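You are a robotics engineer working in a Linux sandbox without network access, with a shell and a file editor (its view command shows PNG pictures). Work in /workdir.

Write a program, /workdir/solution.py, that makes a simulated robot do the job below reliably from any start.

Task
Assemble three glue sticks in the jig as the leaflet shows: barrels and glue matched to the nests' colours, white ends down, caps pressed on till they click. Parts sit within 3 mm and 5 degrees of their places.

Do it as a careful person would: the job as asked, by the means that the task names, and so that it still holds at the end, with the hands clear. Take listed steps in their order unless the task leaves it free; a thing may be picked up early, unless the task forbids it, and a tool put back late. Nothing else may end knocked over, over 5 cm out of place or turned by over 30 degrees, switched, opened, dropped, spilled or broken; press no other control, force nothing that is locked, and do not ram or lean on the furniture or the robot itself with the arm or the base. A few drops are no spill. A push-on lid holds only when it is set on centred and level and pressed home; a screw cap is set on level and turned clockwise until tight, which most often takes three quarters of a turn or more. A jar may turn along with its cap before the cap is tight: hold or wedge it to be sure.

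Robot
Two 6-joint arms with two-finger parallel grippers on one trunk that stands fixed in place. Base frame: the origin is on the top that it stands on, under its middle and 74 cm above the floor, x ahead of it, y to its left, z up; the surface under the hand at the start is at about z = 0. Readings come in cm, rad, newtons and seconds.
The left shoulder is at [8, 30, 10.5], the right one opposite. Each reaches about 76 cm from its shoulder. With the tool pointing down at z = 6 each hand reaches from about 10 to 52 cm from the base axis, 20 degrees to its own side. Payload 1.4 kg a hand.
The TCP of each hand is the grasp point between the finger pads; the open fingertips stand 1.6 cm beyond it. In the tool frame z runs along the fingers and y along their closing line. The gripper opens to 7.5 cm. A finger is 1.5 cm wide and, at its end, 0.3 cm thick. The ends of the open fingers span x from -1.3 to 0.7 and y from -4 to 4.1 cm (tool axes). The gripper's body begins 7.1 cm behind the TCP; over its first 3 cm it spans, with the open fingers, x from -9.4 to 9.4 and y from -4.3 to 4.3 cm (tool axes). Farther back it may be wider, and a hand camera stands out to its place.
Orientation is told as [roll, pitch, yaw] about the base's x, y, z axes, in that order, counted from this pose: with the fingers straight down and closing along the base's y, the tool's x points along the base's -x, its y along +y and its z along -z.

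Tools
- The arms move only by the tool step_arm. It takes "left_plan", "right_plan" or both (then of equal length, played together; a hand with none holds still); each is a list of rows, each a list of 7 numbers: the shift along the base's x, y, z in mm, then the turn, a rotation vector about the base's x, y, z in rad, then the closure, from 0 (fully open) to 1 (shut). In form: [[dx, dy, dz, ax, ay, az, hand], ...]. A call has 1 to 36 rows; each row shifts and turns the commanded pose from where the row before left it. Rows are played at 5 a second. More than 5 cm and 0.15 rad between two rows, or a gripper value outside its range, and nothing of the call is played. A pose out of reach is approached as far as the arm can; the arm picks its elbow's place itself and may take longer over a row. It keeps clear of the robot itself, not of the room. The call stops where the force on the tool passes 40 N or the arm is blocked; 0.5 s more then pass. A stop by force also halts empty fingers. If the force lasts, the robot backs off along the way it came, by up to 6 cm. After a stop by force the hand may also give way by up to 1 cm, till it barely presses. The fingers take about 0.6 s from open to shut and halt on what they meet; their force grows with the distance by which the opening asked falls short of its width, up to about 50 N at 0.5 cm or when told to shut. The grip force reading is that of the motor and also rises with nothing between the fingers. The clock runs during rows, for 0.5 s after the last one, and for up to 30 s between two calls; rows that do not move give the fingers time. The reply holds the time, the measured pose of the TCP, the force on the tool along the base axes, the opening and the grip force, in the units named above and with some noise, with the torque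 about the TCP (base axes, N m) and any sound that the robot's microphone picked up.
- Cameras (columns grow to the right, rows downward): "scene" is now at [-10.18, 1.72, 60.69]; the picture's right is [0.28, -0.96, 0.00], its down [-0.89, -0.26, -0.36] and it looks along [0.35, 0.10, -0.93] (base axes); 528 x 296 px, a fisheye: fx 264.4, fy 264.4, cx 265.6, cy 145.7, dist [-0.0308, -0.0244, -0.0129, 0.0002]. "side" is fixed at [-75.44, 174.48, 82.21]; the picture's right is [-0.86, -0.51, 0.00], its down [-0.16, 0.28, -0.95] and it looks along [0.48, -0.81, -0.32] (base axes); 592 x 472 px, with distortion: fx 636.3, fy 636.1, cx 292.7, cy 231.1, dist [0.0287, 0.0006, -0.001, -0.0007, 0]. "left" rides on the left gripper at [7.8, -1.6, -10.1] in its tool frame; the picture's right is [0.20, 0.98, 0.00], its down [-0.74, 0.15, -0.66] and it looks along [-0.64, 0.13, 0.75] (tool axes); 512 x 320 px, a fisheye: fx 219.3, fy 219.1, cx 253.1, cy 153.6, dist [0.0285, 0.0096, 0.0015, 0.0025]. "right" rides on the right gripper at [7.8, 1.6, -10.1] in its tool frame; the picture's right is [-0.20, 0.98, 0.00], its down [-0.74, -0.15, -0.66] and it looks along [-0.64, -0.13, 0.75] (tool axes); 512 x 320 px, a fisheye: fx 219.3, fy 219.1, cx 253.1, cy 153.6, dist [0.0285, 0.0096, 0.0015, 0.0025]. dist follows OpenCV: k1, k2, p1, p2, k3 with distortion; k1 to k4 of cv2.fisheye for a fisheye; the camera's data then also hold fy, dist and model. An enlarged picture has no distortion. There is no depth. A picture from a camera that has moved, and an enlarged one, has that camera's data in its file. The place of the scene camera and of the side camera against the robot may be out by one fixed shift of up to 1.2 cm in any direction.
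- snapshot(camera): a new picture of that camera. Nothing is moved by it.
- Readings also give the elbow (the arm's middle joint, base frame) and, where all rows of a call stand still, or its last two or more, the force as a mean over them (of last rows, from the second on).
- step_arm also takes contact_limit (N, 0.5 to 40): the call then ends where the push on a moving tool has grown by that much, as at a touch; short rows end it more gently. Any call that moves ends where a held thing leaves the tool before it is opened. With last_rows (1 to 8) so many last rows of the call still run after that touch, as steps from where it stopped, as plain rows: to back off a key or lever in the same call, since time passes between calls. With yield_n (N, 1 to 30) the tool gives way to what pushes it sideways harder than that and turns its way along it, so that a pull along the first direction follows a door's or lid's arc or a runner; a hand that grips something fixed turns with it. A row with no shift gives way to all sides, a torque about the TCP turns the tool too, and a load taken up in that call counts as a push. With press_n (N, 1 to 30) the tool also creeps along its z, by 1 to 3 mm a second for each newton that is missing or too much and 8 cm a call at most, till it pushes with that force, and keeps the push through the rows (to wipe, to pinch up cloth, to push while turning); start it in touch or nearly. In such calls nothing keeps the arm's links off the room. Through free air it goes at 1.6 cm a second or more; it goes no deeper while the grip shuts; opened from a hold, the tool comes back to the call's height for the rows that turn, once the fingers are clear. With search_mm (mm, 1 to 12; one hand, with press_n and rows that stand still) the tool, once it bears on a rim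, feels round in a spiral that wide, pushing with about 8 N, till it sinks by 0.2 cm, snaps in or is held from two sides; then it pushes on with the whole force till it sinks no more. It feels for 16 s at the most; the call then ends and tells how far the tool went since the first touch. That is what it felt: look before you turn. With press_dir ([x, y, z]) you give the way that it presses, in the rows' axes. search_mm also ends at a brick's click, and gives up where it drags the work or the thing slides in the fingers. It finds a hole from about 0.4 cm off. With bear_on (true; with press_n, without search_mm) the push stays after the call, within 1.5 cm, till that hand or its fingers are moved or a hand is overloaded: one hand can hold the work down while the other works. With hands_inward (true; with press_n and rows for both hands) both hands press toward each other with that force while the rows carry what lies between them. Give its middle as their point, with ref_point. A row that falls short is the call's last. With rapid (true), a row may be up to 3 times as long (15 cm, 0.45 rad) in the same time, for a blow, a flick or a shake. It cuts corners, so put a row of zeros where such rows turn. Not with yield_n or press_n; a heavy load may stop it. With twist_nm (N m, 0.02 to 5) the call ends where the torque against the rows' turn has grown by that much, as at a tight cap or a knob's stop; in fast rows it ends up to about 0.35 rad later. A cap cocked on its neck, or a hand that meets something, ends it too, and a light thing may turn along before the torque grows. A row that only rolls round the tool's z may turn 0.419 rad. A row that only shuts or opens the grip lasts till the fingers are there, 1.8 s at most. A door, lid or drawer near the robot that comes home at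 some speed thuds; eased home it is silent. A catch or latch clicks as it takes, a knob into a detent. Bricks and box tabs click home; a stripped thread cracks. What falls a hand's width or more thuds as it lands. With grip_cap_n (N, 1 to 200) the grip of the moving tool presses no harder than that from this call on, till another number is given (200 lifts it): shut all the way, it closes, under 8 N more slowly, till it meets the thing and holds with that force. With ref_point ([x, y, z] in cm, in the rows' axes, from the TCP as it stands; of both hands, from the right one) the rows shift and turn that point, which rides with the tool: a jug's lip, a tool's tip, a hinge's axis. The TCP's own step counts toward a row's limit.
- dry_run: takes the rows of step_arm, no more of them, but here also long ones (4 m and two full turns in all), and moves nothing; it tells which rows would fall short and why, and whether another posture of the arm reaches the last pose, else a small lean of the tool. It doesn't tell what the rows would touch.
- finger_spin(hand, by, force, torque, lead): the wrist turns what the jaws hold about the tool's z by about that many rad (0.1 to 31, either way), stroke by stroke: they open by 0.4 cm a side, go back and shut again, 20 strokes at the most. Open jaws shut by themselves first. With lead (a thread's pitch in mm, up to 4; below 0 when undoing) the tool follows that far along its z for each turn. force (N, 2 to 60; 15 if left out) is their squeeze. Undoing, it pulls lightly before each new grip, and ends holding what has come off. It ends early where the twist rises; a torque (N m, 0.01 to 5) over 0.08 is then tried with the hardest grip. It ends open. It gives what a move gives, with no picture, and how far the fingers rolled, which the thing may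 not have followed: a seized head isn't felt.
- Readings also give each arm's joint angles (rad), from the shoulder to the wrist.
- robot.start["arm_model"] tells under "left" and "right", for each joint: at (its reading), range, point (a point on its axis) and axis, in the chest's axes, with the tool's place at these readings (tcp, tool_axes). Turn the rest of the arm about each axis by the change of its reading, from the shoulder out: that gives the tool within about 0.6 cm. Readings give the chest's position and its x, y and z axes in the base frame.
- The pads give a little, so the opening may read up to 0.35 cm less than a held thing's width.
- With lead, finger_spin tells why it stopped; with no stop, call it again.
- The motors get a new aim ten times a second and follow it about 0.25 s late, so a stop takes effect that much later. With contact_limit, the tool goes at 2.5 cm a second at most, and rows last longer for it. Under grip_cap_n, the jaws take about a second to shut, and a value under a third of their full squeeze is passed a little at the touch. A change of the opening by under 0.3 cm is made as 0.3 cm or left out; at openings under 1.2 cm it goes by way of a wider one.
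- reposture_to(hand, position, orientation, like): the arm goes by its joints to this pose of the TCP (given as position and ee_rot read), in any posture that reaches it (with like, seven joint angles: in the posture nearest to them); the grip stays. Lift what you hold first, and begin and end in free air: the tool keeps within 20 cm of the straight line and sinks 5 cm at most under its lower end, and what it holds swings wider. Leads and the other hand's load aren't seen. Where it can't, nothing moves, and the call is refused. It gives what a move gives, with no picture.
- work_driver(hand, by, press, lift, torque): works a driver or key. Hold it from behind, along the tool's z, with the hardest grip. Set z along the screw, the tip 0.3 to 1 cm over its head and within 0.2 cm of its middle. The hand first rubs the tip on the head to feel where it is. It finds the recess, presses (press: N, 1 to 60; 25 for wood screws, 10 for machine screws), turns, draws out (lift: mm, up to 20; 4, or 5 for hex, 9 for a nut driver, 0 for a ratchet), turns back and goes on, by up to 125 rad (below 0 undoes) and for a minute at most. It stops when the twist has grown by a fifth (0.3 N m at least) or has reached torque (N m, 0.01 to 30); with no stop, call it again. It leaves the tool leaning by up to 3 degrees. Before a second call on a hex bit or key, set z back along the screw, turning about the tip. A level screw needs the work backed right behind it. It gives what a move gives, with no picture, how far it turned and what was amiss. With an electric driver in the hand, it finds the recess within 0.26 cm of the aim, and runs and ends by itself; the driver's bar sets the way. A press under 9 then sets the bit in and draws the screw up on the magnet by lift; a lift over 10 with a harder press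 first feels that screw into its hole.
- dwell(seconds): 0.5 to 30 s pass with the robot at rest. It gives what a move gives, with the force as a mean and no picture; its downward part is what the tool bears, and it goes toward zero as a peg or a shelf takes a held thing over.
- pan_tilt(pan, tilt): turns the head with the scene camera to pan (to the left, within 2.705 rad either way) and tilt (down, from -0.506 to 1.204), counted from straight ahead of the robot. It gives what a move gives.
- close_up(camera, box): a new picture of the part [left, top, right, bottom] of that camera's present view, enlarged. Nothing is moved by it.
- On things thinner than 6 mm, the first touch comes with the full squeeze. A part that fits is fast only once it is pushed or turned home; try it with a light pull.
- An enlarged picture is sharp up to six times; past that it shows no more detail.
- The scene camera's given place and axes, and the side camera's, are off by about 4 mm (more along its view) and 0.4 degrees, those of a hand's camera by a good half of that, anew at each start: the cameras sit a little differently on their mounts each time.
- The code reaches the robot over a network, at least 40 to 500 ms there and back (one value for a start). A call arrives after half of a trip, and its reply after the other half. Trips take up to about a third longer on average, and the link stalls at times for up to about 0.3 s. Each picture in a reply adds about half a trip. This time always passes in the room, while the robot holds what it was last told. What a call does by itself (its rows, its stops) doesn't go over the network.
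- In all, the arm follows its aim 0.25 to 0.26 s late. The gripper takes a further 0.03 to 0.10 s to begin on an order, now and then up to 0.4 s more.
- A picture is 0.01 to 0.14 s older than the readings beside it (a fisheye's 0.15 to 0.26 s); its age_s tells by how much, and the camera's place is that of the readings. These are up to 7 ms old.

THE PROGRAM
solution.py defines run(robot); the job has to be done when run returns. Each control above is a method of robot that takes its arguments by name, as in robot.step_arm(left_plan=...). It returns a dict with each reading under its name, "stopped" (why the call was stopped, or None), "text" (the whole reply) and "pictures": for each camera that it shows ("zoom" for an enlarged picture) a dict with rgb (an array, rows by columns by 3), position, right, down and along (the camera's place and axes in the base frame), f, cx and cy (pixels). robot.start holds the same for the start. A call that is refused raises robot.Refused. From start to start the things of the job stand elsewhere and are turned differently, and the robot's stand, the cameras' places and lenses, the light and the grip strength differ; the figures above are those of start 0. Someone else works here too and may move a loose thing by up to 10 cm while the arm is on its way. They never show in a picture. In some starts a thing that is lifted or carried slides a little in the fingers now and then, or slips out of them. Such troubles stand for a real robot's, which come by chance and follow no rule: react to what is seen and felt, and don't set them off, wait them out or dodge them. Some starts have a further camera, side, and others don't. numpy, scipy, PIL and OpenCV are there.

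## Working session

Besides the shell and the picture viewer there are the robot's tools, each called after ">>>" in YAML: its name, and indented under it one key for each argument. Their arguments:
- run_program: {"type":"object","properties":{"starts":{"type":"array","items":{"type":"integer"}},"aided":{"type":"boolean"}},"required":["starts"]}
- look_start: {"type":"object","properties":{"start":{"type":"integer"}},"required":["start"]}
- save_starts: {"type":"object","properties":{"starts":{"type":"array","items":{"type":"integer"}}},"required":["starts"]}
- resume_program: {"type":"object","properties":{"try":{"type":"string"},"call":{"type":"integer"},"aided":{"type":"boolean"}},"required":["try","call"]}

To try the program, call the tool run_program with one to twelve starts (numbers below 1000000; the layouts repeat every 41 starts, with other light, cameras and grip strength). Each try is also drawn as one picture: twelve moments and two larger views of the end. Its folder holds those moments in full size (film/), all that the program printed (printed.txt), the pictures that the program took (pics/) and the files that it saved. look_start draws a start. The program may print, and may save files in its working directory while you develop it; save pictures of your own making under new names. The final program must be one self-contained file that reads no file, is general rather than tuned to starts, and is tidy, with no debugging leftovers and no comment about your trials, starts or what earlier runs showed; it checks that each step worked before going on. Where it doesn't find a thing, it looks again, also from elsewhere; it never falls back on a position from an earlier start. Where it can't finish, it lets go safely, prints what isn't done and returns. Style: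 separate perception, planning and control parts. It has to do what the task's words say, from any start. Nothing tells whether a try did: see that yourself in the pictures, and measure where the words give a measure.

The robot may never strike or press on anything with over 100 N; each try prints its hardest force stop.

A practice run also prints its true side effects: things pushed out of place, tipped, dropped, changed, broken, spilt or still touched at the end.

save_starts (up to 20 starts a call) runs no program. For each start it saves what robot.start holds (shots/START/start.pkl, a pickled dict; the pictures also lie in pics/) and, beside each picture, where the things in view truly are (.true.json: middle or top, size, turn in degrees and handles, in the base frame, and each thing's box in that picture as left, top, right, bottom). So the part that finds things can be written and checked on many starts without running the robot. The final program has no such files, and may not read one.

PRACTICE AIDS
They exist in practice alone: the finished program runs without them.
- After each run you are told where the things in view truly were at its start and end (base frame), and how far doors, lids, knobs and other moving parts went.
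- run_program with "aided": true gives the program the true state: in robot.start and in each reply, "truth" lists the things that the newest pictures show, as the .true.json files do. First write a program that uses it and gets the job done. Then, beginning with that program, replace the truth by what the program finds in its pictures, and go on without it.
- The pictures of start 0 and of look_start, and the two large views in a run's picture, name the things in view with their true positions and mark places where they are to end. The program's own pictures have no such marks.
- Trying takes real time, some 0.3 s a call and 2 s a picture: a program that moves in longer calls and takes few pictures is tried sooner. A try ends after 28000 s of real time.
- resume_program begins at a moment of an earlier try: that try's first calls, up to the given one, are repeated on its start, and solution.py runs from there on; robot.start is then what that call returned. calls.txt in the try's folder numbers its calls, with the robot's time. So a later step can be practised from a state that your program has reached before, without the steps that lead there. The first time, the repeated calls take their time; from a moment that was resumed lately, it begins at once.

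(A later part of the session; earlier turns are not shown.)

View /workdir/view/m.png

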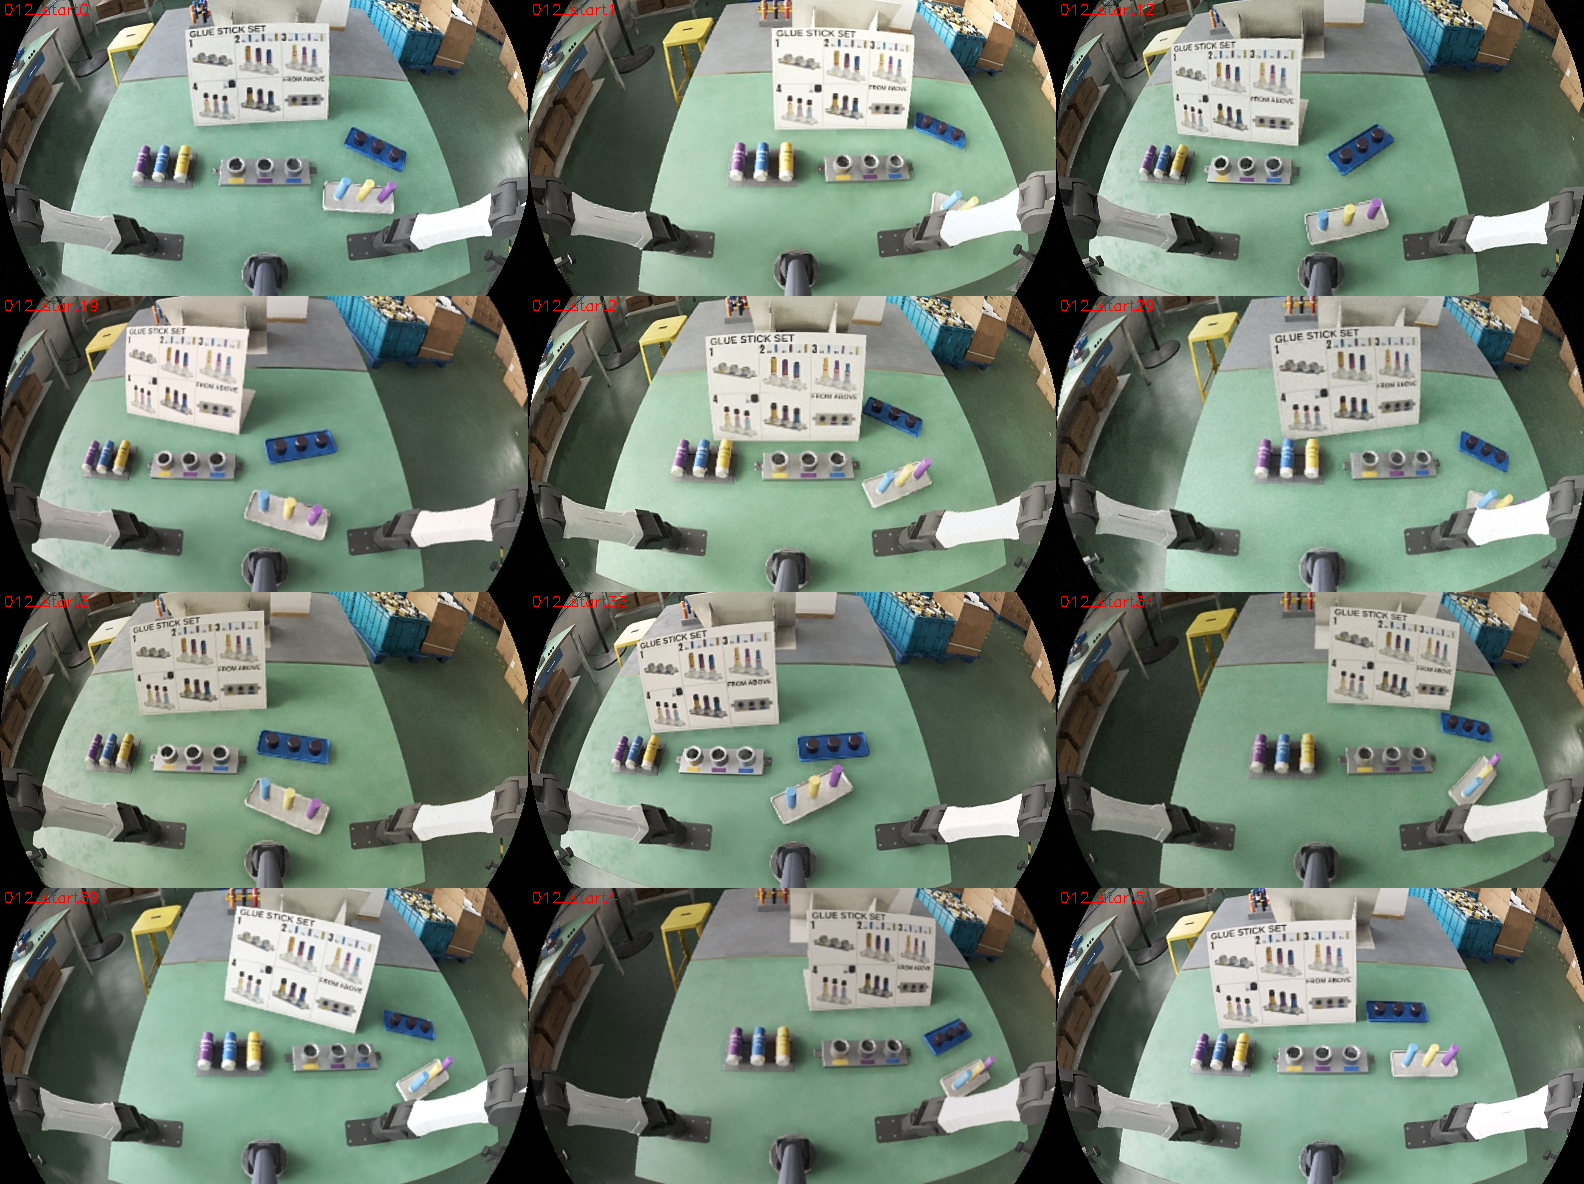

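```bash
cd /workdir; ls; ls dev; cat dev/build.sh; cat dev/p1_base.py
```

```text
__pycache__
dev
final.py
pics
runs
shots
solution.py
start0
view
build.sh
devlib.py
e1.py
e2.py
e3.py
e4.py
e5.py
exp_base.py
jigfit.py
kin0.py
mont.py
p1_base.py
p2_see.py
p2b_survey.py
p3_plan.py
p4_ctrl.py
p5_task.py
p9_dev.py
show.py
sub.py
t_bar.py
t_jig.py
t_plan.py
t_prof.py
t_round.py
vis0.py
#!/bin/bash
cd /workdir/dev
cat p1_base.py p2_see.py p2b_survey.py p3_plan.py p4_ctrl.py p5_task.py > ../final.py
if [ "$1" = final ]; then cp ../final.py ../solution.py; else cat ../final.py p9_dev.py > ../solution.py; fi
python3 -m py_compile ../solution.py && wc -l ../solution.py
"""Assembles three glue sticks in their jig: barrels, then glue cores, then caps.

The head camera surveys the bench. Each arm calibrates its joint readings on the jig with its hand
camera, and that camera then guides every grasp and every insertion. Lengths are in cm, angles in
rad, and poses are 4 x 4 matrices in the base frame.
"""
import itertools
from dataclasses import dataclass

import cv2
import numpy as np
from scipy.ndimage import gaussian_filter1d
from scipy.optimize import least_squares
from scipy.sparse.csgraph import dijkstra
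from scipy.spatial import ConvexHull
from scipy.spatial.transform import Rotation

# ======================================================================================
# Geometry
# ======================================================================================

EX, EY, UP = np.eye(3)


def norm(v):
    return np.linalg.norm(v, axis=-1)


def unit(v):
    return v / (norm(v)[..., None] + 1e-12)


def turn(vector):
    """Rotation matrices of rotation vectors."""
    vector = np.asarray(vector, float)
    return Rotation.from_rotvec(vector.reshape(-1, 3)).as_matrix().reshape(vector.shape + (3,))


def turn_vector(matrix):
    """Rotation vectors of rotation matrices."""
    return Rotation.from_matrix(matrix.reshape(-1, 3, 3)).as_rotvec().reshape(matrix.shape[:-1])


def nearest_rotation(matrix):
    u, _, vt = np.linalg.svd(np.array(matrix, float))
    return u @ vt


def make_pose(position=(0, 0, 0), rotation=np.eye(3)):
    position = np.asarray(position, float)
    pose = np.zeros(np.broadcast_shapes(position.shape[:-1], rotation.shape[:-2]) + (4, 4))
    pose[..., :3, :3], pose[..., :3, 3], pose[..., 3, 3] = rotation, position, 1
    return pose


def origin(pose):
    return pose[..., :3, 3]


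def axis_of(pose):
    return pose[..., :3, 2]


def inverse(pose):
    return np.linalg.inv(pose)


def carry(pose, points):
    """Points (k, 3) of a pose's own frame, in the outer frame."""
    return np.asarray(points, float) @ np.swapaxes(pose[..., :3, :3], -1, -2) + origin(pose)[..., None, :]


def raised(pose, height):
    return make_pose(np.multiply.outer(height, UP)) @ pose


def swing(start, end):
    """The smallest rotation that takes one direction to another."""
    normal = np.cross(start, end)
    normal = np.where(norm(normal)[..., None] > 1e-9, normal, EY)
    angle = np.arccos(np.clip(np.sum(unit(start) * unit(end), -1), -1, 1))
    return turn(unit(normal) * angle[..., None])


def angle_between(a, b):
    return np.arccos(np.clip(np.sum(unit(a) * unit(b), -1), -1, 1))


def heading(yaw):
    return np.stack([np.cos(yaw), np.sin(yaw), np.zeros_like(yaw)], -1)


def axial_pose(foot, axis):
    """A pose with z along the axis, y level and x as far down as it can be."""
    yaw, lean = np.arctan2(axis[..., 1], axis[..., 0]), angle_between(axis, UP)
    return make_pose(foot, turn(np.multiply.outer(yaw, UP)) @ turn(np.multiply.outer(lean, EY)))


def twist_between(start, end):
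    """Shift of the origin and rotation vector that take one pose to another."""
    rotation = end[..., :3, :3] @ np.swapaxes(start[..., :3, :3], -1, -2)
    return np.concatenate([origin(end) - origin(start), turn_vector(rotation)], -1)


def motion(twist, pivot):
    """The rigid motion that turns about a pivot and then shifts."""
    rotation = turn(twist[..., 3:])
    return make_pose(pivot + twist[..., :3] - rotation @ pivot, rotation)


class Solid:
    """A convex body: an obstacle to the arms and to the view."""

    def __init__(self, corners):
        corners = np.asarray(corners, float)
        planes = np.unique(ConvexHull(corners).equations.round(5), axis=0)
        self.normals, self.offsets = planes[:, :3], planes[:, 3]
        self.low, self.high = corners.min(0), corners.max(0)

    @classmethod
    def box(cls, pose, xs, ys, zs):
        return cls(carry(pose, list(itertools.product(xs, ys, zs))))

    @classmethod
    def rod(cls, start, end, radius):
        ring = radius * heading(np.arange(12) * np.pi / 6) @ swing(UP, end - start).T
        return cls(np.vstack([start + ring, end + ring]))

    def distance(self, points):
        return (points @ self.normals.T + self.offsets).max(-1)

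    def hides(self, eye, points, margin=0.0):
        """Whether the line of sight to each point passes through the body."""
        start = self.normals @ eye + self.offsets - margin
        rate = (points - eye) @ self.normals.T
        crossing = -start / np.where(np.abs(rate) < 1e-9, 1e-9, rate)
        enter = np.where(rate < 0, crossing, 0).max(-1)
        leave = np.where(rate >= 0, crossing, 1).min(-1)
        return np.maximum(enter, 0) < np.minimum(leave, 1)
```

```bash
cd /workdir; cat dev/p2_see.py
```

```text
# ======================================================================================
# Perception
# ======================================================================================

HUES = {"yellow": 50, "purple": 286, "blue": 212}
TONES = (*HUES, "label", "pale", "dark", "bench", "any")
TONE = {name: index for index, name in enumerate(TONES)}


def ramp(value, zero, one):
    return np.clip((value - zero) / (one - zero), 0, 1)


def camera_pose(picture):
    axes = nearest_rotation([picture["right"], picture["down"], picture["along"]])
    return make_pose(picture["position"], axes.T)


class Lens:
    """The projection of a fisheye camera or of an enlarged, undistorted picture."""

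    def __init__(self, picture):
        self.focal = np.array([picture["f"], picture.get("fy", picture["f"])])
        self.centre = np.array([picture["cx"], picture["cy"]])
        self.bend = picture["dist"] if picture.get("model") == "fisheye" else None
        self.size = np.array(np.shape(picture["rgb"])[1::-1])

    def project(self, local):
        if self.bend is None:
            return self.centre + self.focal * local[..., :2] / np.maximum(local[..., 2:], 1e-2)
        radial = norm(local[..., :2]) + 1e-9
        angle = np.arctan2(radial, local[..., 2])
        bent = angle * np.polyval([*self.bend[::-1], 1], np.minimum(angle, 1.4) ** 2)
        return self.centre + self.focal * local[..., :2] * (bent / radial)[..., None]

    def covers(self, pixels, border=3):
        return ((pixels >= border) & (pixels <= self.size - 1 - border)).all(-1)


class View:
    """A picture, the best known pose of its camera, and each pixel's likeness to each tone."""

    def __init__(self, picture, pose, gains):
        self.lens, self.pose, self.eye = Lens(picture), pose, origin(pose)
        self.image = cv2.GaussianBlur(np.asarray(picture["rgb"], np.float32), (0, 0), 0.8)
        balanced = self.image * np.float32(gains) / 255
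        hue, saturation, value = cv2.split(cv2.cvtColor(balanced, cv2.COLOR_RGB2HSV))

        def near(centre, width):
            return ramp(np.abs((hue - centre + 180) % 360 - 180), width + 10, width)

        vivid = ramp(saturation, 0.17, 0.3) * ramp(value * saturation, 0.015, 0.04)
        colours = [near(centre, 22) * vivid for centre in HUES.values()]
        bench = near(140, 38) * ramp(saturation, 0.08, 0.18)
        level = np.median(value[bench > 0.5]) if (bench > 0.5).mean() > 0.03 else 0.62
        chroma = value * saturation / level
        dark = ramp(value / level, 0.68, 0.45) * ramp(chroma, 0.24, 0.14)
        pale = ramp(saturation, 0.3, 0.18) * ramp(value / level, 0.5, 0.75) * (1 - bench)
        self.tones = np.stack([*colours, np.max(colours, 0), pale, dark, bench, np.ones_like(hue)])

    def project(self, points):
        return self.lens.project((points - self.eye) @ self.pose[:3, :3])

    def tone_at(self, pixels, tones):
        column, row = np.moveaxis(np.clip(np.rint(pixels), 0, self.lens.size - 1).astype(int), -1, 0)
        return self.tones[tones, row, column]

    def colour_at(self, pixels):
        """Interpolated colours at pixels (n, m, 2)."""
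        return cv2.remap(self.image, pixels.astype(np.float32), None, cv2.INTER_LINEAR,
                         borderMode=cv2.BORDER_REPLICATE)

    def shows(self, points, blinds):
        shown = self.lens.covers(self.project(points))
        for solid in blinds:
            shown &= ~solid.hides(self.eye, points, 0.08)
        return shown


@dataclass
class Edges:
    """Points on a model's edges, with the direction to the side on which their tone lies."""
    points: np.ndarray
    tangents: np.ndarray
    inward: np.ndarray
    tones: np.ndarray
    facing: np.ndarray

    @classmethod
    def joined(cls, pieces):
        shapes = (3,), (3,), (3,), (), ()
        return cls(*(np.concatenate([np.broadcast_to(piece[i], (len(piece[0]),) + shape) for piece in pieces])
                     for i, shape in enumerate(shapes)))


@dataclass(frozen=True)
class Shape:
    """A round part. Its frame has the origin in the end that goes down and z along its axis."""
    length: float
    radius: float
    walls: tuple    # (from, to, radius, tone)
    rings: tuple    # (height, radius, tone, side of the tone along z, side from which all of it shows)


SHAPES = {
    "barrel": Shape(10.4, 1.65,
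                    ((0.3, 1.3, 1.65, "pale"), (1.7, 8.3, 1.66, "own"), (8.9, 10.2, 1.48, "own")),
                    ((0.02, 1.52, "pale", 1, -1), (1.45, 1.65, "own", 1, 0), (10.38, 1.47, "own", -1, 1))),
    "core": Shape(8.8, 1.25,
                  ((0.15, 0.95, 1.25, "pale"), (1.3, 8.6, 1.22, "own")),
                  ((0.0, 1.25, "pale", 1, -1), (1.1, 1.25, "own", 1, 0), (8.78, 1.2, "own", -1, 1))),
    "cap": Shape(2.9, 1.8,
                 ((0.1, 2.7, 1.8, "dark"),),
                 ((0.0, 1.8, "dark", 1, -1), (2.87, 1.72, "dark", -1, 1))),
}


def sight_axes(poses, eye):
    """Directions from a round thing's axis towards the eye and across; the eye's distance and height."""
    sight = eye - origin(poses)
    height = np.sum(sight * axis_of(poses), -1)
    radial = sight - height[..., None] * axis_of(poses)
    return unit(radial), np.cross(axis_of(poses), unit(radial)), norm(radial), height


def silhouette(pose, eye, low, high, radius, tone):
    """The two straight outlines of a cylinder."""
    toward, across, distance, _ = sight_axes(pose, eye)
    centres = carry(pose, np.outer(np.linspace(low, high, int((high - low) / 0.2) + 2), UP))
    rim = np.arccos(min(radius / distance, 1))
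    for side in (-1, 1):
        out = np.cos(rim) * toward + side * np.sin(rim) * across
        yield centres + radius * out, axis_of(pose), -out, tone, distance > 2 * radius


class RoundModel:
    """How a barrel, a core or a cap looks."""

    def __init__(self, kind, colour):
        self.shape = SHAPES[kind]
        self.tone = {**TONE, "own": TONE[colour or "dark"]}

    def probes(self, poses, eye):
        """Points that should (weight > 0) or should not (weight < 0) show a tone."""
        shape, own = self.shape, self.tone["own"]
        toward, across, _, height = sight_axes(poses, eye)
        rows = []
        for low, high, radius, tone in shape.walls:
            for level in np.linspace(low + 0.1, high - 0.1, int(high - low + 2)):
                for angle in (-1.0, -0.45, 0.45, 1.0):
                    rows.append((level, radius * np.cos(angle), radius * np.sin(angle), self.tone[tone], 1, 0))
                rows += [(level, 0.15, side * (radius + 0.35), own, -1.5, 0) for side in (-1, 1)]
                if self.tone[tone] != own:
                    rows += [(level, 0.9 * radius, side * 0.4 * radius, own, -1, 0) for side in (-1, 1)]
        for level, end in ((-0.3, -1), (shape.length + 0.3, 1)):
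            for angle in np.linspace(-1, 1, 5):
                reach = shape.radius + 0.15
                rows.append((level, reach * np.cos(angle), reach * np.sin(angle), own, -1, end))
        level, depth, side, tones, weights, end = np.array(rows).T
        depth = np.where(end * (height[..., None] - level) > 0, -depth, depth)
        points = (origin(poses)[..., None, :] + level[:, None] * axis_of(poses)[..., None, :]
                  + depth[..., None] * toward[..., None, :] + side[:, None] * across[..., None, :])
        return points, tones.astype(int), weights

    def edges(self, pose, eye):
        foot, axis = origin(pose), axis_of(pose)
        toward, across, distance, height = sight_axes(pose, eye)
        pieces = []
        for low, high, radius, tone in self.shape.walls:
            pieces += silhouette(pose, eye, low, high, radius, self.tone[tone])
        angles = (np.arange(48) + 0.5) * np.pi / 24
        out = np.outer(np.cos(angles), toward) + np.outer(np.sin(angles), across)
        for level, radius, tone, side, end in self.shape.rings:
            near = distance * np.cos(angles) > radius + 0.12 * distance
            open_end = end * (height - level) > 0.05 * distance
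            inward = np.where(near[:, None], side * axis, -out)
            tones = np.where(open_end & (near | (tone == "dark")), TONE["any"], self.tone[tone])
            pieces.append((foot + level * axis + radius * out, np.cross(axis, out), inward, tones, near | open_end))
        return Edges.joined(pieces)


class JigModel:
    """The jig: three nests in a row along y on a plate, each with a colour label on its -x side."""
    NESTS = (7.5, 0.0, -7.5)
    FLOOR, RIM, RADIUS = 1.2, 4.0, 2.4
    PLATE_X, PLATE_Y = (-4.5, 3.4), (-11.96, 11.96)
    LABEL_X, LABEL_Y = (-4.1, -2.7), 2.0
    WALLS = [Solid.rod(nest * EY, nest * EY + 4.0 * UP, 2.4) for nest in NESTS]

    def __init__(self, colours=("label",) * 3):
        self.colours = colours

    @classmethod
    def label_points(cls, nest):
        return np.array([(x, nest + y, cls.FLOOR) for x in (-3.8, -3.4, -3.0) for y in (-1.6, -0.8, 0, 0.8, 1.6)])

    @classmethod
    def plate_points(cls):
        return np.array([(x, y, cls.FLOOR) for x in (-3.9, -3.0, 2.6) for y in (-11.0, -4.7, -2.8, 2.8, 4.7, 11.0)])

    def probes(self, poses, eye):
        labels = [(self.label_points(nest), colour, 1) for nest, colour in zip(self.NESTS, self.colours)]
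        around = [(x, nest + y, self.FLOOR) for nest in self.NESTS
                  for x, y in [*itertools.product((-4.6, -2.3), (-1.7, 1.7)), (-4.6, 0), (-3.4, -2.6), (-3.4, 2.6)]]
        bench = [(x, y, 0) for x in (-5.8, 6.5) for y in np.linspace(-11, 11, 6)]
        groups = (*labels, (around, "label", -1.5), (self.plate_points(), "bench", -1), (bench, "bench", 1))
        return grouped_probes(poses, groups)

    def edges(self, pose, eye):
        pieces = []
        out = heading(np.arange(40) * np.pi / 20)
        viewpoint = carry(inverse(pose), [eye])[0]
        for nest in self.NESTS:
            pieces += silhouette(make_pose(nest * EY), viewpoint, self.FLOOR + 0.3, self.RIM - 0.2, self.RADIUS, TONE["any"])
            for radius, level in ((self.RADIUS, self.RIM), (1.91, self.RIM), (1.706, self.RIM - 0.22)):
                points = np.array([0, nest, level]) + radius * out
                sight = unit(viewpoint - points)
                facing = (sight[:, 2] > 0.1) & ((level == self.RIM) | (sight[:, 2] > np.sum(sight * out, 1) + 0.05))
                pieces.append((points, np.cross(UP, out), -out, TONE["any"], facing))
            pieces += self._outline(self.LABEL_X, (nest - self.LABEL_Y, nest + self.LABEL_Y), 0.3, "label")
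        pieces += self._outline(self.PLATE_X, self.PLATE_Y, 0.8, "any")
        edges, rotation = Edges.joined(pieces), pose[:3, :3]
        points = carry(pose, edges.points)
        for nest, wall in zip(self.NESTS, self.WALLS):
            own = (edges.points[:, 2] > self.FLOOR) & (np.abs(edges.points[:, 1] - nest) < self.RADIUS + 0.1)
            edges.facing &= own | ~wall.hides(viewpoint, edges.points, 0.15)
        return Edges(points, edges.tangents @ rotation.T, edges.inward @ rotation.T, edges.tones, edges.facing)

    def _outline(self, xs, ys, step, tone):
        corners = np.array([(xs[i], ys[j], self.FLOOR) for i, j in ((0, 0), (1, 0), (1, 1), (0, 1))])
        for start, end in zip(corners, np.roll(corners, -1, 0)):
            points = np.linspace(start, end, int(norm(end - start) / step) + 2)[1:-1]
            yield points, unit(end - start), np.cross(UP, unit(end - start)), TONE[tone], True


class LeafletModel:
    """The leaflet on its stand: origin in the middle of its lower edge, x towards the back."""
    HALF_WIDTH, HEIGHT, LEAN, DEPTH = 21.1, 26.3, 0.53, 19.3

    def probes(self, poses, eye):
        along, heights = np.linspace(-20.3, 20.3, 15), (2, 6, 10, 14, 18, 22)
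        sheet = [(self.LEAN * z, y, z) for z in (0.6, 1.2) for y in along]
        sheet += [(self.LEAN * z, y, z) for z in heights for y in along[[0, -1]]]
        beside = [(self.LEAN * z, y, z) for z in heights for y in (-22, 22)]
        front = [(x, y, 0) for x in (-0.9, -2.0) for y in along]
        groups = (sheet, "pale", 1), (beside, "pale", -1), (front, "pale", -0.5), (front, "bench", 0.5)
        return grouped_probes(poses, groups)

    def solid(self, pose):
        side = (0, 0), (self.LEAN * self.HEIGHT, self.HEIGHT), (self.LEAN * self.HEIGHT + 2, self.HEIGHT), (self.DEPTH, 0)
        return Solid(carry(pose, [(x, y, z) for x, z in side for y in (-self.HALF_WIDTH, self.HALF_WIDTH)]))


def grouped_probes(poses, groups):
    points = np.vstack([group[0] for group in groups])
    tones = np.concatenate([[TONE[tone]] * len(members) for members, tone, _ in groups])
    weights = np.concatenate([[weight] * len(members) for members, _, weight in groups])
    return carry(poses, points), tones, weights


class Guess:
    """An expected pose with its uncertainty: shifts and turns about a pivot, one sigma each."""

    def __init__(self, pose, shifts, turns, pivot=None):
        self.pose, self.pivot = pose, origin(pose) if pivot is None else pivot
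        self.spread = np.array([[*shift, 0, 0, 0] for shift in shifts] + [[0, 0, 0, *axis] for axis in turns])

    def at(self, sigmas):
        return motion(sigmas @ self.spread, self.pivot) @ self.pose


@dataclass
class Sighting:
    pose: np.ndarray
    likeness: float          # agreement of the tones, at most 1
    support: float           # share of the visible edge points that the picture confirms
    count: int               # number of confirmed edge points
    covariance: np.ndarray   # of the twist about the eye, from the picture alone

    @property
    def sure(self):
        return self.likeness > 0.4 and self.support > 0.5 and self.count >= 30


def likeness(view, model, poses, blinds=()):
    """How well the picture's tones agree with the model at each pose; hidden probes count little."""
    points, tones, weights = model.probes(poses, view.eye)
    shown = view.shows(points, blinds)
    agreement = (view.tone_at(view.project(points), tones) * shown) @ weights
    positive = np.maximum(weights, 0)
    return agreement / (0.8 * (shown @ positive) + 0.2 * positive.sum())


def blinds_near(view, model, guess, blinds):
    """The bodies that may hide part of the model."""
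    steps = 2 * np.eye(len(guess.spread))
    points = model.probes(guess.at(np.vstack([steps, -steps])), view.eye)[0]
    return [solid for solid in blinds if solid.hides(view.eye, points, 0.3).any()]


def search(view, model, guess, blinds, seed=0, rounds=10, samples=160):
    """Cross-entropy search for the pose whose tones agree best; returns it in sigmas of the guess."""
    random, size = np.random.default_rng(seed), len(guess.spread)
    mean, covariance = np.zeros(size), 1.7 * np.eye(size)
    for _ in range(rounds):
        tries = np.vstack([mean, random.multivariate_normal(mean, covariance, samples)])
        scores = likeness(view, model, guess.at(tries), blinds) - 0.008 * (tries ** 2).sum(1)
        best = tries[np.argsort(-scores)[:samples // 10]]
        mean, covariance = best.mean(0), 0.7 * np.cov(best.T) + 0.25 * covariance
    return mean


def find_edges(view, edges, reach):
    """For each model edge point the nearest fitting edge of the picture, along its normal."""
    pixels = view.project(edges.points)
    tangents = unit(view.project(edges.points + 0.01 * edges.tangents) - pixels)
    normals = tangents[:, ::-1] * [1, -1]
    inward = view.project(edges.points + 0.01 * edges.inward) - pixels
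    normals *= np.where(np.sum(normals * inward, 1) > 0, -1, 1)[:, None]
    steps = np.arange(-reach - 3, reach + 3.1, 0.5)
    lines = pixels[:, None] + steps[:, None] * normals[:, None]
    profile = sum(view.colour_at(lines + side * tangents[:, None]) for side in (-1.5, 0, 1.5)) / 3
    slope = 2 * norm(gaussian_filter1d(profile, 1.5, axis=1, order=1))
    inside, outside = (view.tone_at(lines + side * normals[:, None], edges.tones[:, None]) for side in (-3, 3))
    fitting = np.where(edges.tones[:, None] == TONE["any"], 1, 0.05 + inside * (1 - 0.75 * outside))
    peak = (slope >= np.roll(slope, 1, 1)) & (slope > np.roll(slope, -1, 1)) & (np.abs(steps) <= reach)
    merit = peak * (slope > 2.0) * np.sqrt(slope) * fitting * np.exp(-(steps / reach) ** 2)
    rows, best = np.arange(len(pixels)), np.clip(merit.argmax(1), 1, len(steps) - 2)
    before, at, after = (slope[rows, best + k] for k in (-1, 0, 1))
    offset = steps[best] + 0.5 * np.clip(0.5 * (before - after) / (before - 2 * at + after - 1e-6), -0.5, 0.5)
    found = (merit[rows, best] > 0) & (fitting[rows, best] > 0.12)
    return offset, normals, found


def fit_edges(view, model, guess, blinds, sigmas):
    """Moves the model from a rough pose onto the picture's edges."""
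    pixels_per_cm = view.lens.focal[0] / norm(origin(guess.pose) - view.eye)
    for reach in np.maximum(np.array([0.5, 0.4, 0.3, 0.2, 0.13, 0.09, 0.06, 0.06]) * pixels_per_cm, 2.5):
        edges = model.edges(guess.at(sigmas), view.eye)
        visible = edges.facing & view.shows(edges.points, blinds)
        offset, normals, found = find_edges(view, edges, reach)
        found &= visible

        def shift_by(steps, points=edges.points, normals=normals):
            return np.sum((view.project(carry(steps, points)) - view.project(points)) * normals, -1).T / 1e-3

        nudges = guess.at(sigmas + 1e-3 * np.eye(len(sigmas))) @ inverse(guess.at(sigmas))
        jacobian, step = shift_by(nudges), np.zeros(len(sigmas))
        for _ in range(6):
            residual = offset - jacobian @ step
            weights = found / (1 + (residual / (reach / 4)) ** 2) / max(1.5, reach / 2) ** 2
            step = np.linalg.solve(jacobian.T * weights @ jacobian + np.eye(len(sigmas)),
                                   jacobian.T @ (weights * offset) - sigmas)
        sigmas = sigmas + step
    confirmed = found & (np.abs(residual) < max(1.2, 0.03 * pixels_per_cm))
    jacobian = shift_by(motion(1e-3 * np.eye(6), view.eye))
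    covariance = np.linalg.inv(jacobian.T * (weights * confirmed) @ jacobian + 1e-2 * np.eye(6))
    pose = guess.at(sigmas)
    return Sighting(pose, float(likeness(view, model, pose, blinds)), confirmed.sum() / max(visible.sum(), 1),
                    int(confirmed.sum()), covariance)




def locate(view, model, guess, blinds=()):
    """Fits the model to the picture: first by its tones, then by its edges; the best of a few starts."""
    blinds = blinds_near(view, model, guess, blinds)
    fits = [fit_edges(view, model, guess, blinds, search(view, model, guess, blinds, seed)) for seed in range(3)]
    return max(fits, key=lambda fit: fit.support + 0.5 * fit.likeness)
```

```bash
cd /workdir; cat dev/p2b_survey.py
```

```text
@dataclass
class Part:
    kind: str
    colour: str    # None for a cap
    pose: np.ndarray

    def __str__(self):
        return f"{self.colour} {self.kind}" if self.colour else self.kind

    @property
    def shape(self):
        return SHAPES[self.kind]

    @property
    def model(self):
        return RoundModel(self.kind, self.colour)

    @property
    def centre(self):
        return origin(self.pose) + self.shape.length / 2 * axis_of(self.pose)

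    @property
    def upright(self):
        return abs(axis_of(self.pose)[2]) > 0.95

    @property
    def solid(self):
        return Solid.rod(*carry(self.pose, [(0, 0, 0), (0, 0, self.shape.length)]), 1.02 * self.shape.radius)

    def moved_to(self, pose):
        return Part(self.kind, self.colour, pose)

    def guess(self, across, height, tilt, yaw=0.0):
        """The part near where it is, with these sigmas; a lying part may also be turned by `yaw`."""
        turns = tilt * self.pose[:3, :2].T if self.upright else [tilt * self.pose[:3, 1], (tilt + yaw) * UP]
        return Guess(self.pose, np.diag([across, across, height]), turns, self.centre)


def grid(*ranges):
    return np.stack(np.meshgrid(*(np.arange(*r) for r in ranges), indexing="ij"), -1).reshape(-1, len(ranges))


def level_poses(places):
    """Poses on the bench from rows of x, y and yaw."""
    return make_pose(places * [1, 1, 0], turn(places * UP))


def rate_poses(view, model, poses, blinds):
    """Likeness of many poses; only the best of them are checked for what hides them."""
    scores = np.concatenate([likeness(view, model, chunk) for chunk in np.array_split(poses, len(poses) // 2000 + 1)])
    best = np.argsort(-scores)[:600]
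    scores = likeness(view, model, poses[best], blinds)
    order = np.argsort(-scores)
    return poses[best][order], scores[order]


def find_fixture(view, model, places, blinds):
    """The best level pose of a large thing, from a grid of places, and its likeness."""
    poses, _ = rate_poses(view, model, level_poses(places), blinds)
    guess = Guess(poses[0], [EX, EY], [0.05 * UP])
    pose = guess.at(search(view, model, guess, blinds))
    return pose, float(likeness(view, model, pose, blinds))


def white_gains(view, jig):
    """Colour gains that make the jig's plate grey."""
    colours = view.colour_at(view.project(carry(jig, JigModel.plate_points()))[None])[0]
    colours = colours[(colours.max(1) < 240) & (colours.min(1) > 30)]
    if len(colours) < 4:
        return np.ones(3)
    return np.clip(1 / np.median(colours / colours.mean(1, keepdims=True), 0), 0.8, 1.25)


def read_labels(view, jig):
    """The colour of each nest's label."""
    pixels = [view.project(carry(jig, JigModel.label_points(nest))) for nest in JigModel.NESTS]
    return max(itertools.permutations(HUES),
               key=lambda order: sum(view.tone_at(at, TONE[colour]).sum() for at, colour in zip(pixels, order)))


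def resting_poses(view, kind, colour, spots, blinds):
    """Standing and lying poses at those spots of the bench where the part's tone shows."""
    shape, poses = SHAPES[kind], []
    ends = [UP] if kind == "cap" else [UP, -UP]
    for axes, height in ((np.array(ends), 0.3 + shape.length / 2), (heading(np.arange(24) * np.pi / 12), 0.4 + shape.radius)):
        centres = np.c_[spots, np.full(len(spots), height)]
        offsets = 0.6 * shape.radius * view.pose[:3, :2].T
        tone = np.mean([view.tone_at(view.project(centres + sign * offset), TONE[colour or "dark"])
                        for offset in offsets for sign in (-1, 1)], 0)
        centres = centres[tone > 0.45]
        centres = centres[view.shows(centres, blinds)]
        poses.append(axial_pose(centres[:, None] - shape.length / 2 * axes, axes).reshape(-1, 4, 4))
    return np.vstack(poses)


def likely_parts(view, kind, colour, spots, blinds, count):
    """Up to `count` different places where the picture suggests such a part, the likeliest first."""
    poses, parts = resting_poses(view, kind, colour, spots, blinds), []
    if not len(poses):
        return parts
    for pose, score in zip(*rate_poses(view, RoundModel(kind, colour), poses, blinds)):
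        part = Part(kind, colour, pose)
        if score < 0.25 or len(parts) == count:
            break
        if all(norm(part.centre - other.centre) > 3.2 or part.upright != other.upright for other in parts):
            parts.append(part)
    return parts


class Bench:
    """What is known of the things on the bench."""
    SEATS = {"barrel": JigModel.FLOOR, "core": 3.6, "cap": 9.9}    # heights of the parts' lower ends when home
    POLE = Solid.rod(np.zeros(3), np.array([-12.0, 0, 62]), 4.5)   # carries the head
    POLE_FOOT = Solid.rod(np.zeros(3), np.array([-5.0, 0, 26]), 5.5)

    def __init__(self, jig, colours):
        self.jig, self.jig_model, self.leaflet = jig, JigModel(colours), None
        self.nests = {colour: carry(jig, [nest * EY])[0] for colour, nest in zip(colours, JigModel.NESTS)}
        self.nest_solids = [Solid.rod(nest, nest + JigModel.RIM * UP, JigModel.RADIUS) for nest in self.nests.values()]
        self.plate = Solid.box(jig, JigModel.PLATE_X, (-14.5, 14.5), (0, JigModel.FLOOR))
        self.spots = carry(jig, grid((-30, 36, 0.8), (-64, 64, 0.8), (0, 1)))[:, :2]
        self.loose, self.placed, self.holders = [], {}, {}

    def seated(self, kind, colour):
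        """A part as it sits in the finished stick of that colour."""
        return Part(kind, None if kind == "cap" else colour, make_pose(self.nests[colour] + self.SEATS[kind] * UP))

    def note_holder(self, part):
        """Remembers the cradle under a raised barrel and the tray under a standing core."""
        foot = origin(part.pose) * [1, 1, 0]
        if part.kind == "barrel" and not part.upright and part.centre[2] > 2.15:
            frame = make_pose(foot, axial_pose(foot, axis_of(part.pose) * [1, 1, 0])[:3, :3] @ turn(-np.pi / 2 * EY))
            blocks = [Solid.box(frame, (x - 0.35, x + 0.35), (-2.1, 2.1), (0, 2.2)) for x in (1.6, 7.4)]
            self.holders.setdefault(str(part), blocks)
        if part.kind == "core" and part.upright:
            self.holders[str(part)] = [Solid.rod(foot, foot + 1.2 * UP, 5.4)]

    def fixtures(self):
        leaflet = [] if self.leaflet is None else [LeafletModel().solid(self.leaflet)]
        return [*leaflet, *self.nest_solids]

    def solids(self, *without):
        """Everything that stands up from the bench, but for some parts."""
        parts = [part for part in [*self.loose, *self.placed.values()] if not any(part is other for other in without)]
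        return self.fixtures() + [part.solid for part in parts]

    def obstacles(self, *without):
        return [self.POLE, self.plate, *itertools.chain(*self.holders.values()), *self.solids(*without)]

    def free_spots(self, view, blinds):
        """Places near the jig where the picture shows bare bench all around."""
        spots = carry(self.jig, grid((-16, 13, 4), (-36, 45, 4), (0, 1)))
        around = spots[:, None] + np.vstack([radius * heading(np.arange(12) * np.pi / 6) for radius in (2, 4.5, 7)])
        bare = view.tone_at(view.project(around), TONE["bench"]) * view.shows(around, blinds)
        return spots[bare.mean(1) > 0.9]
```

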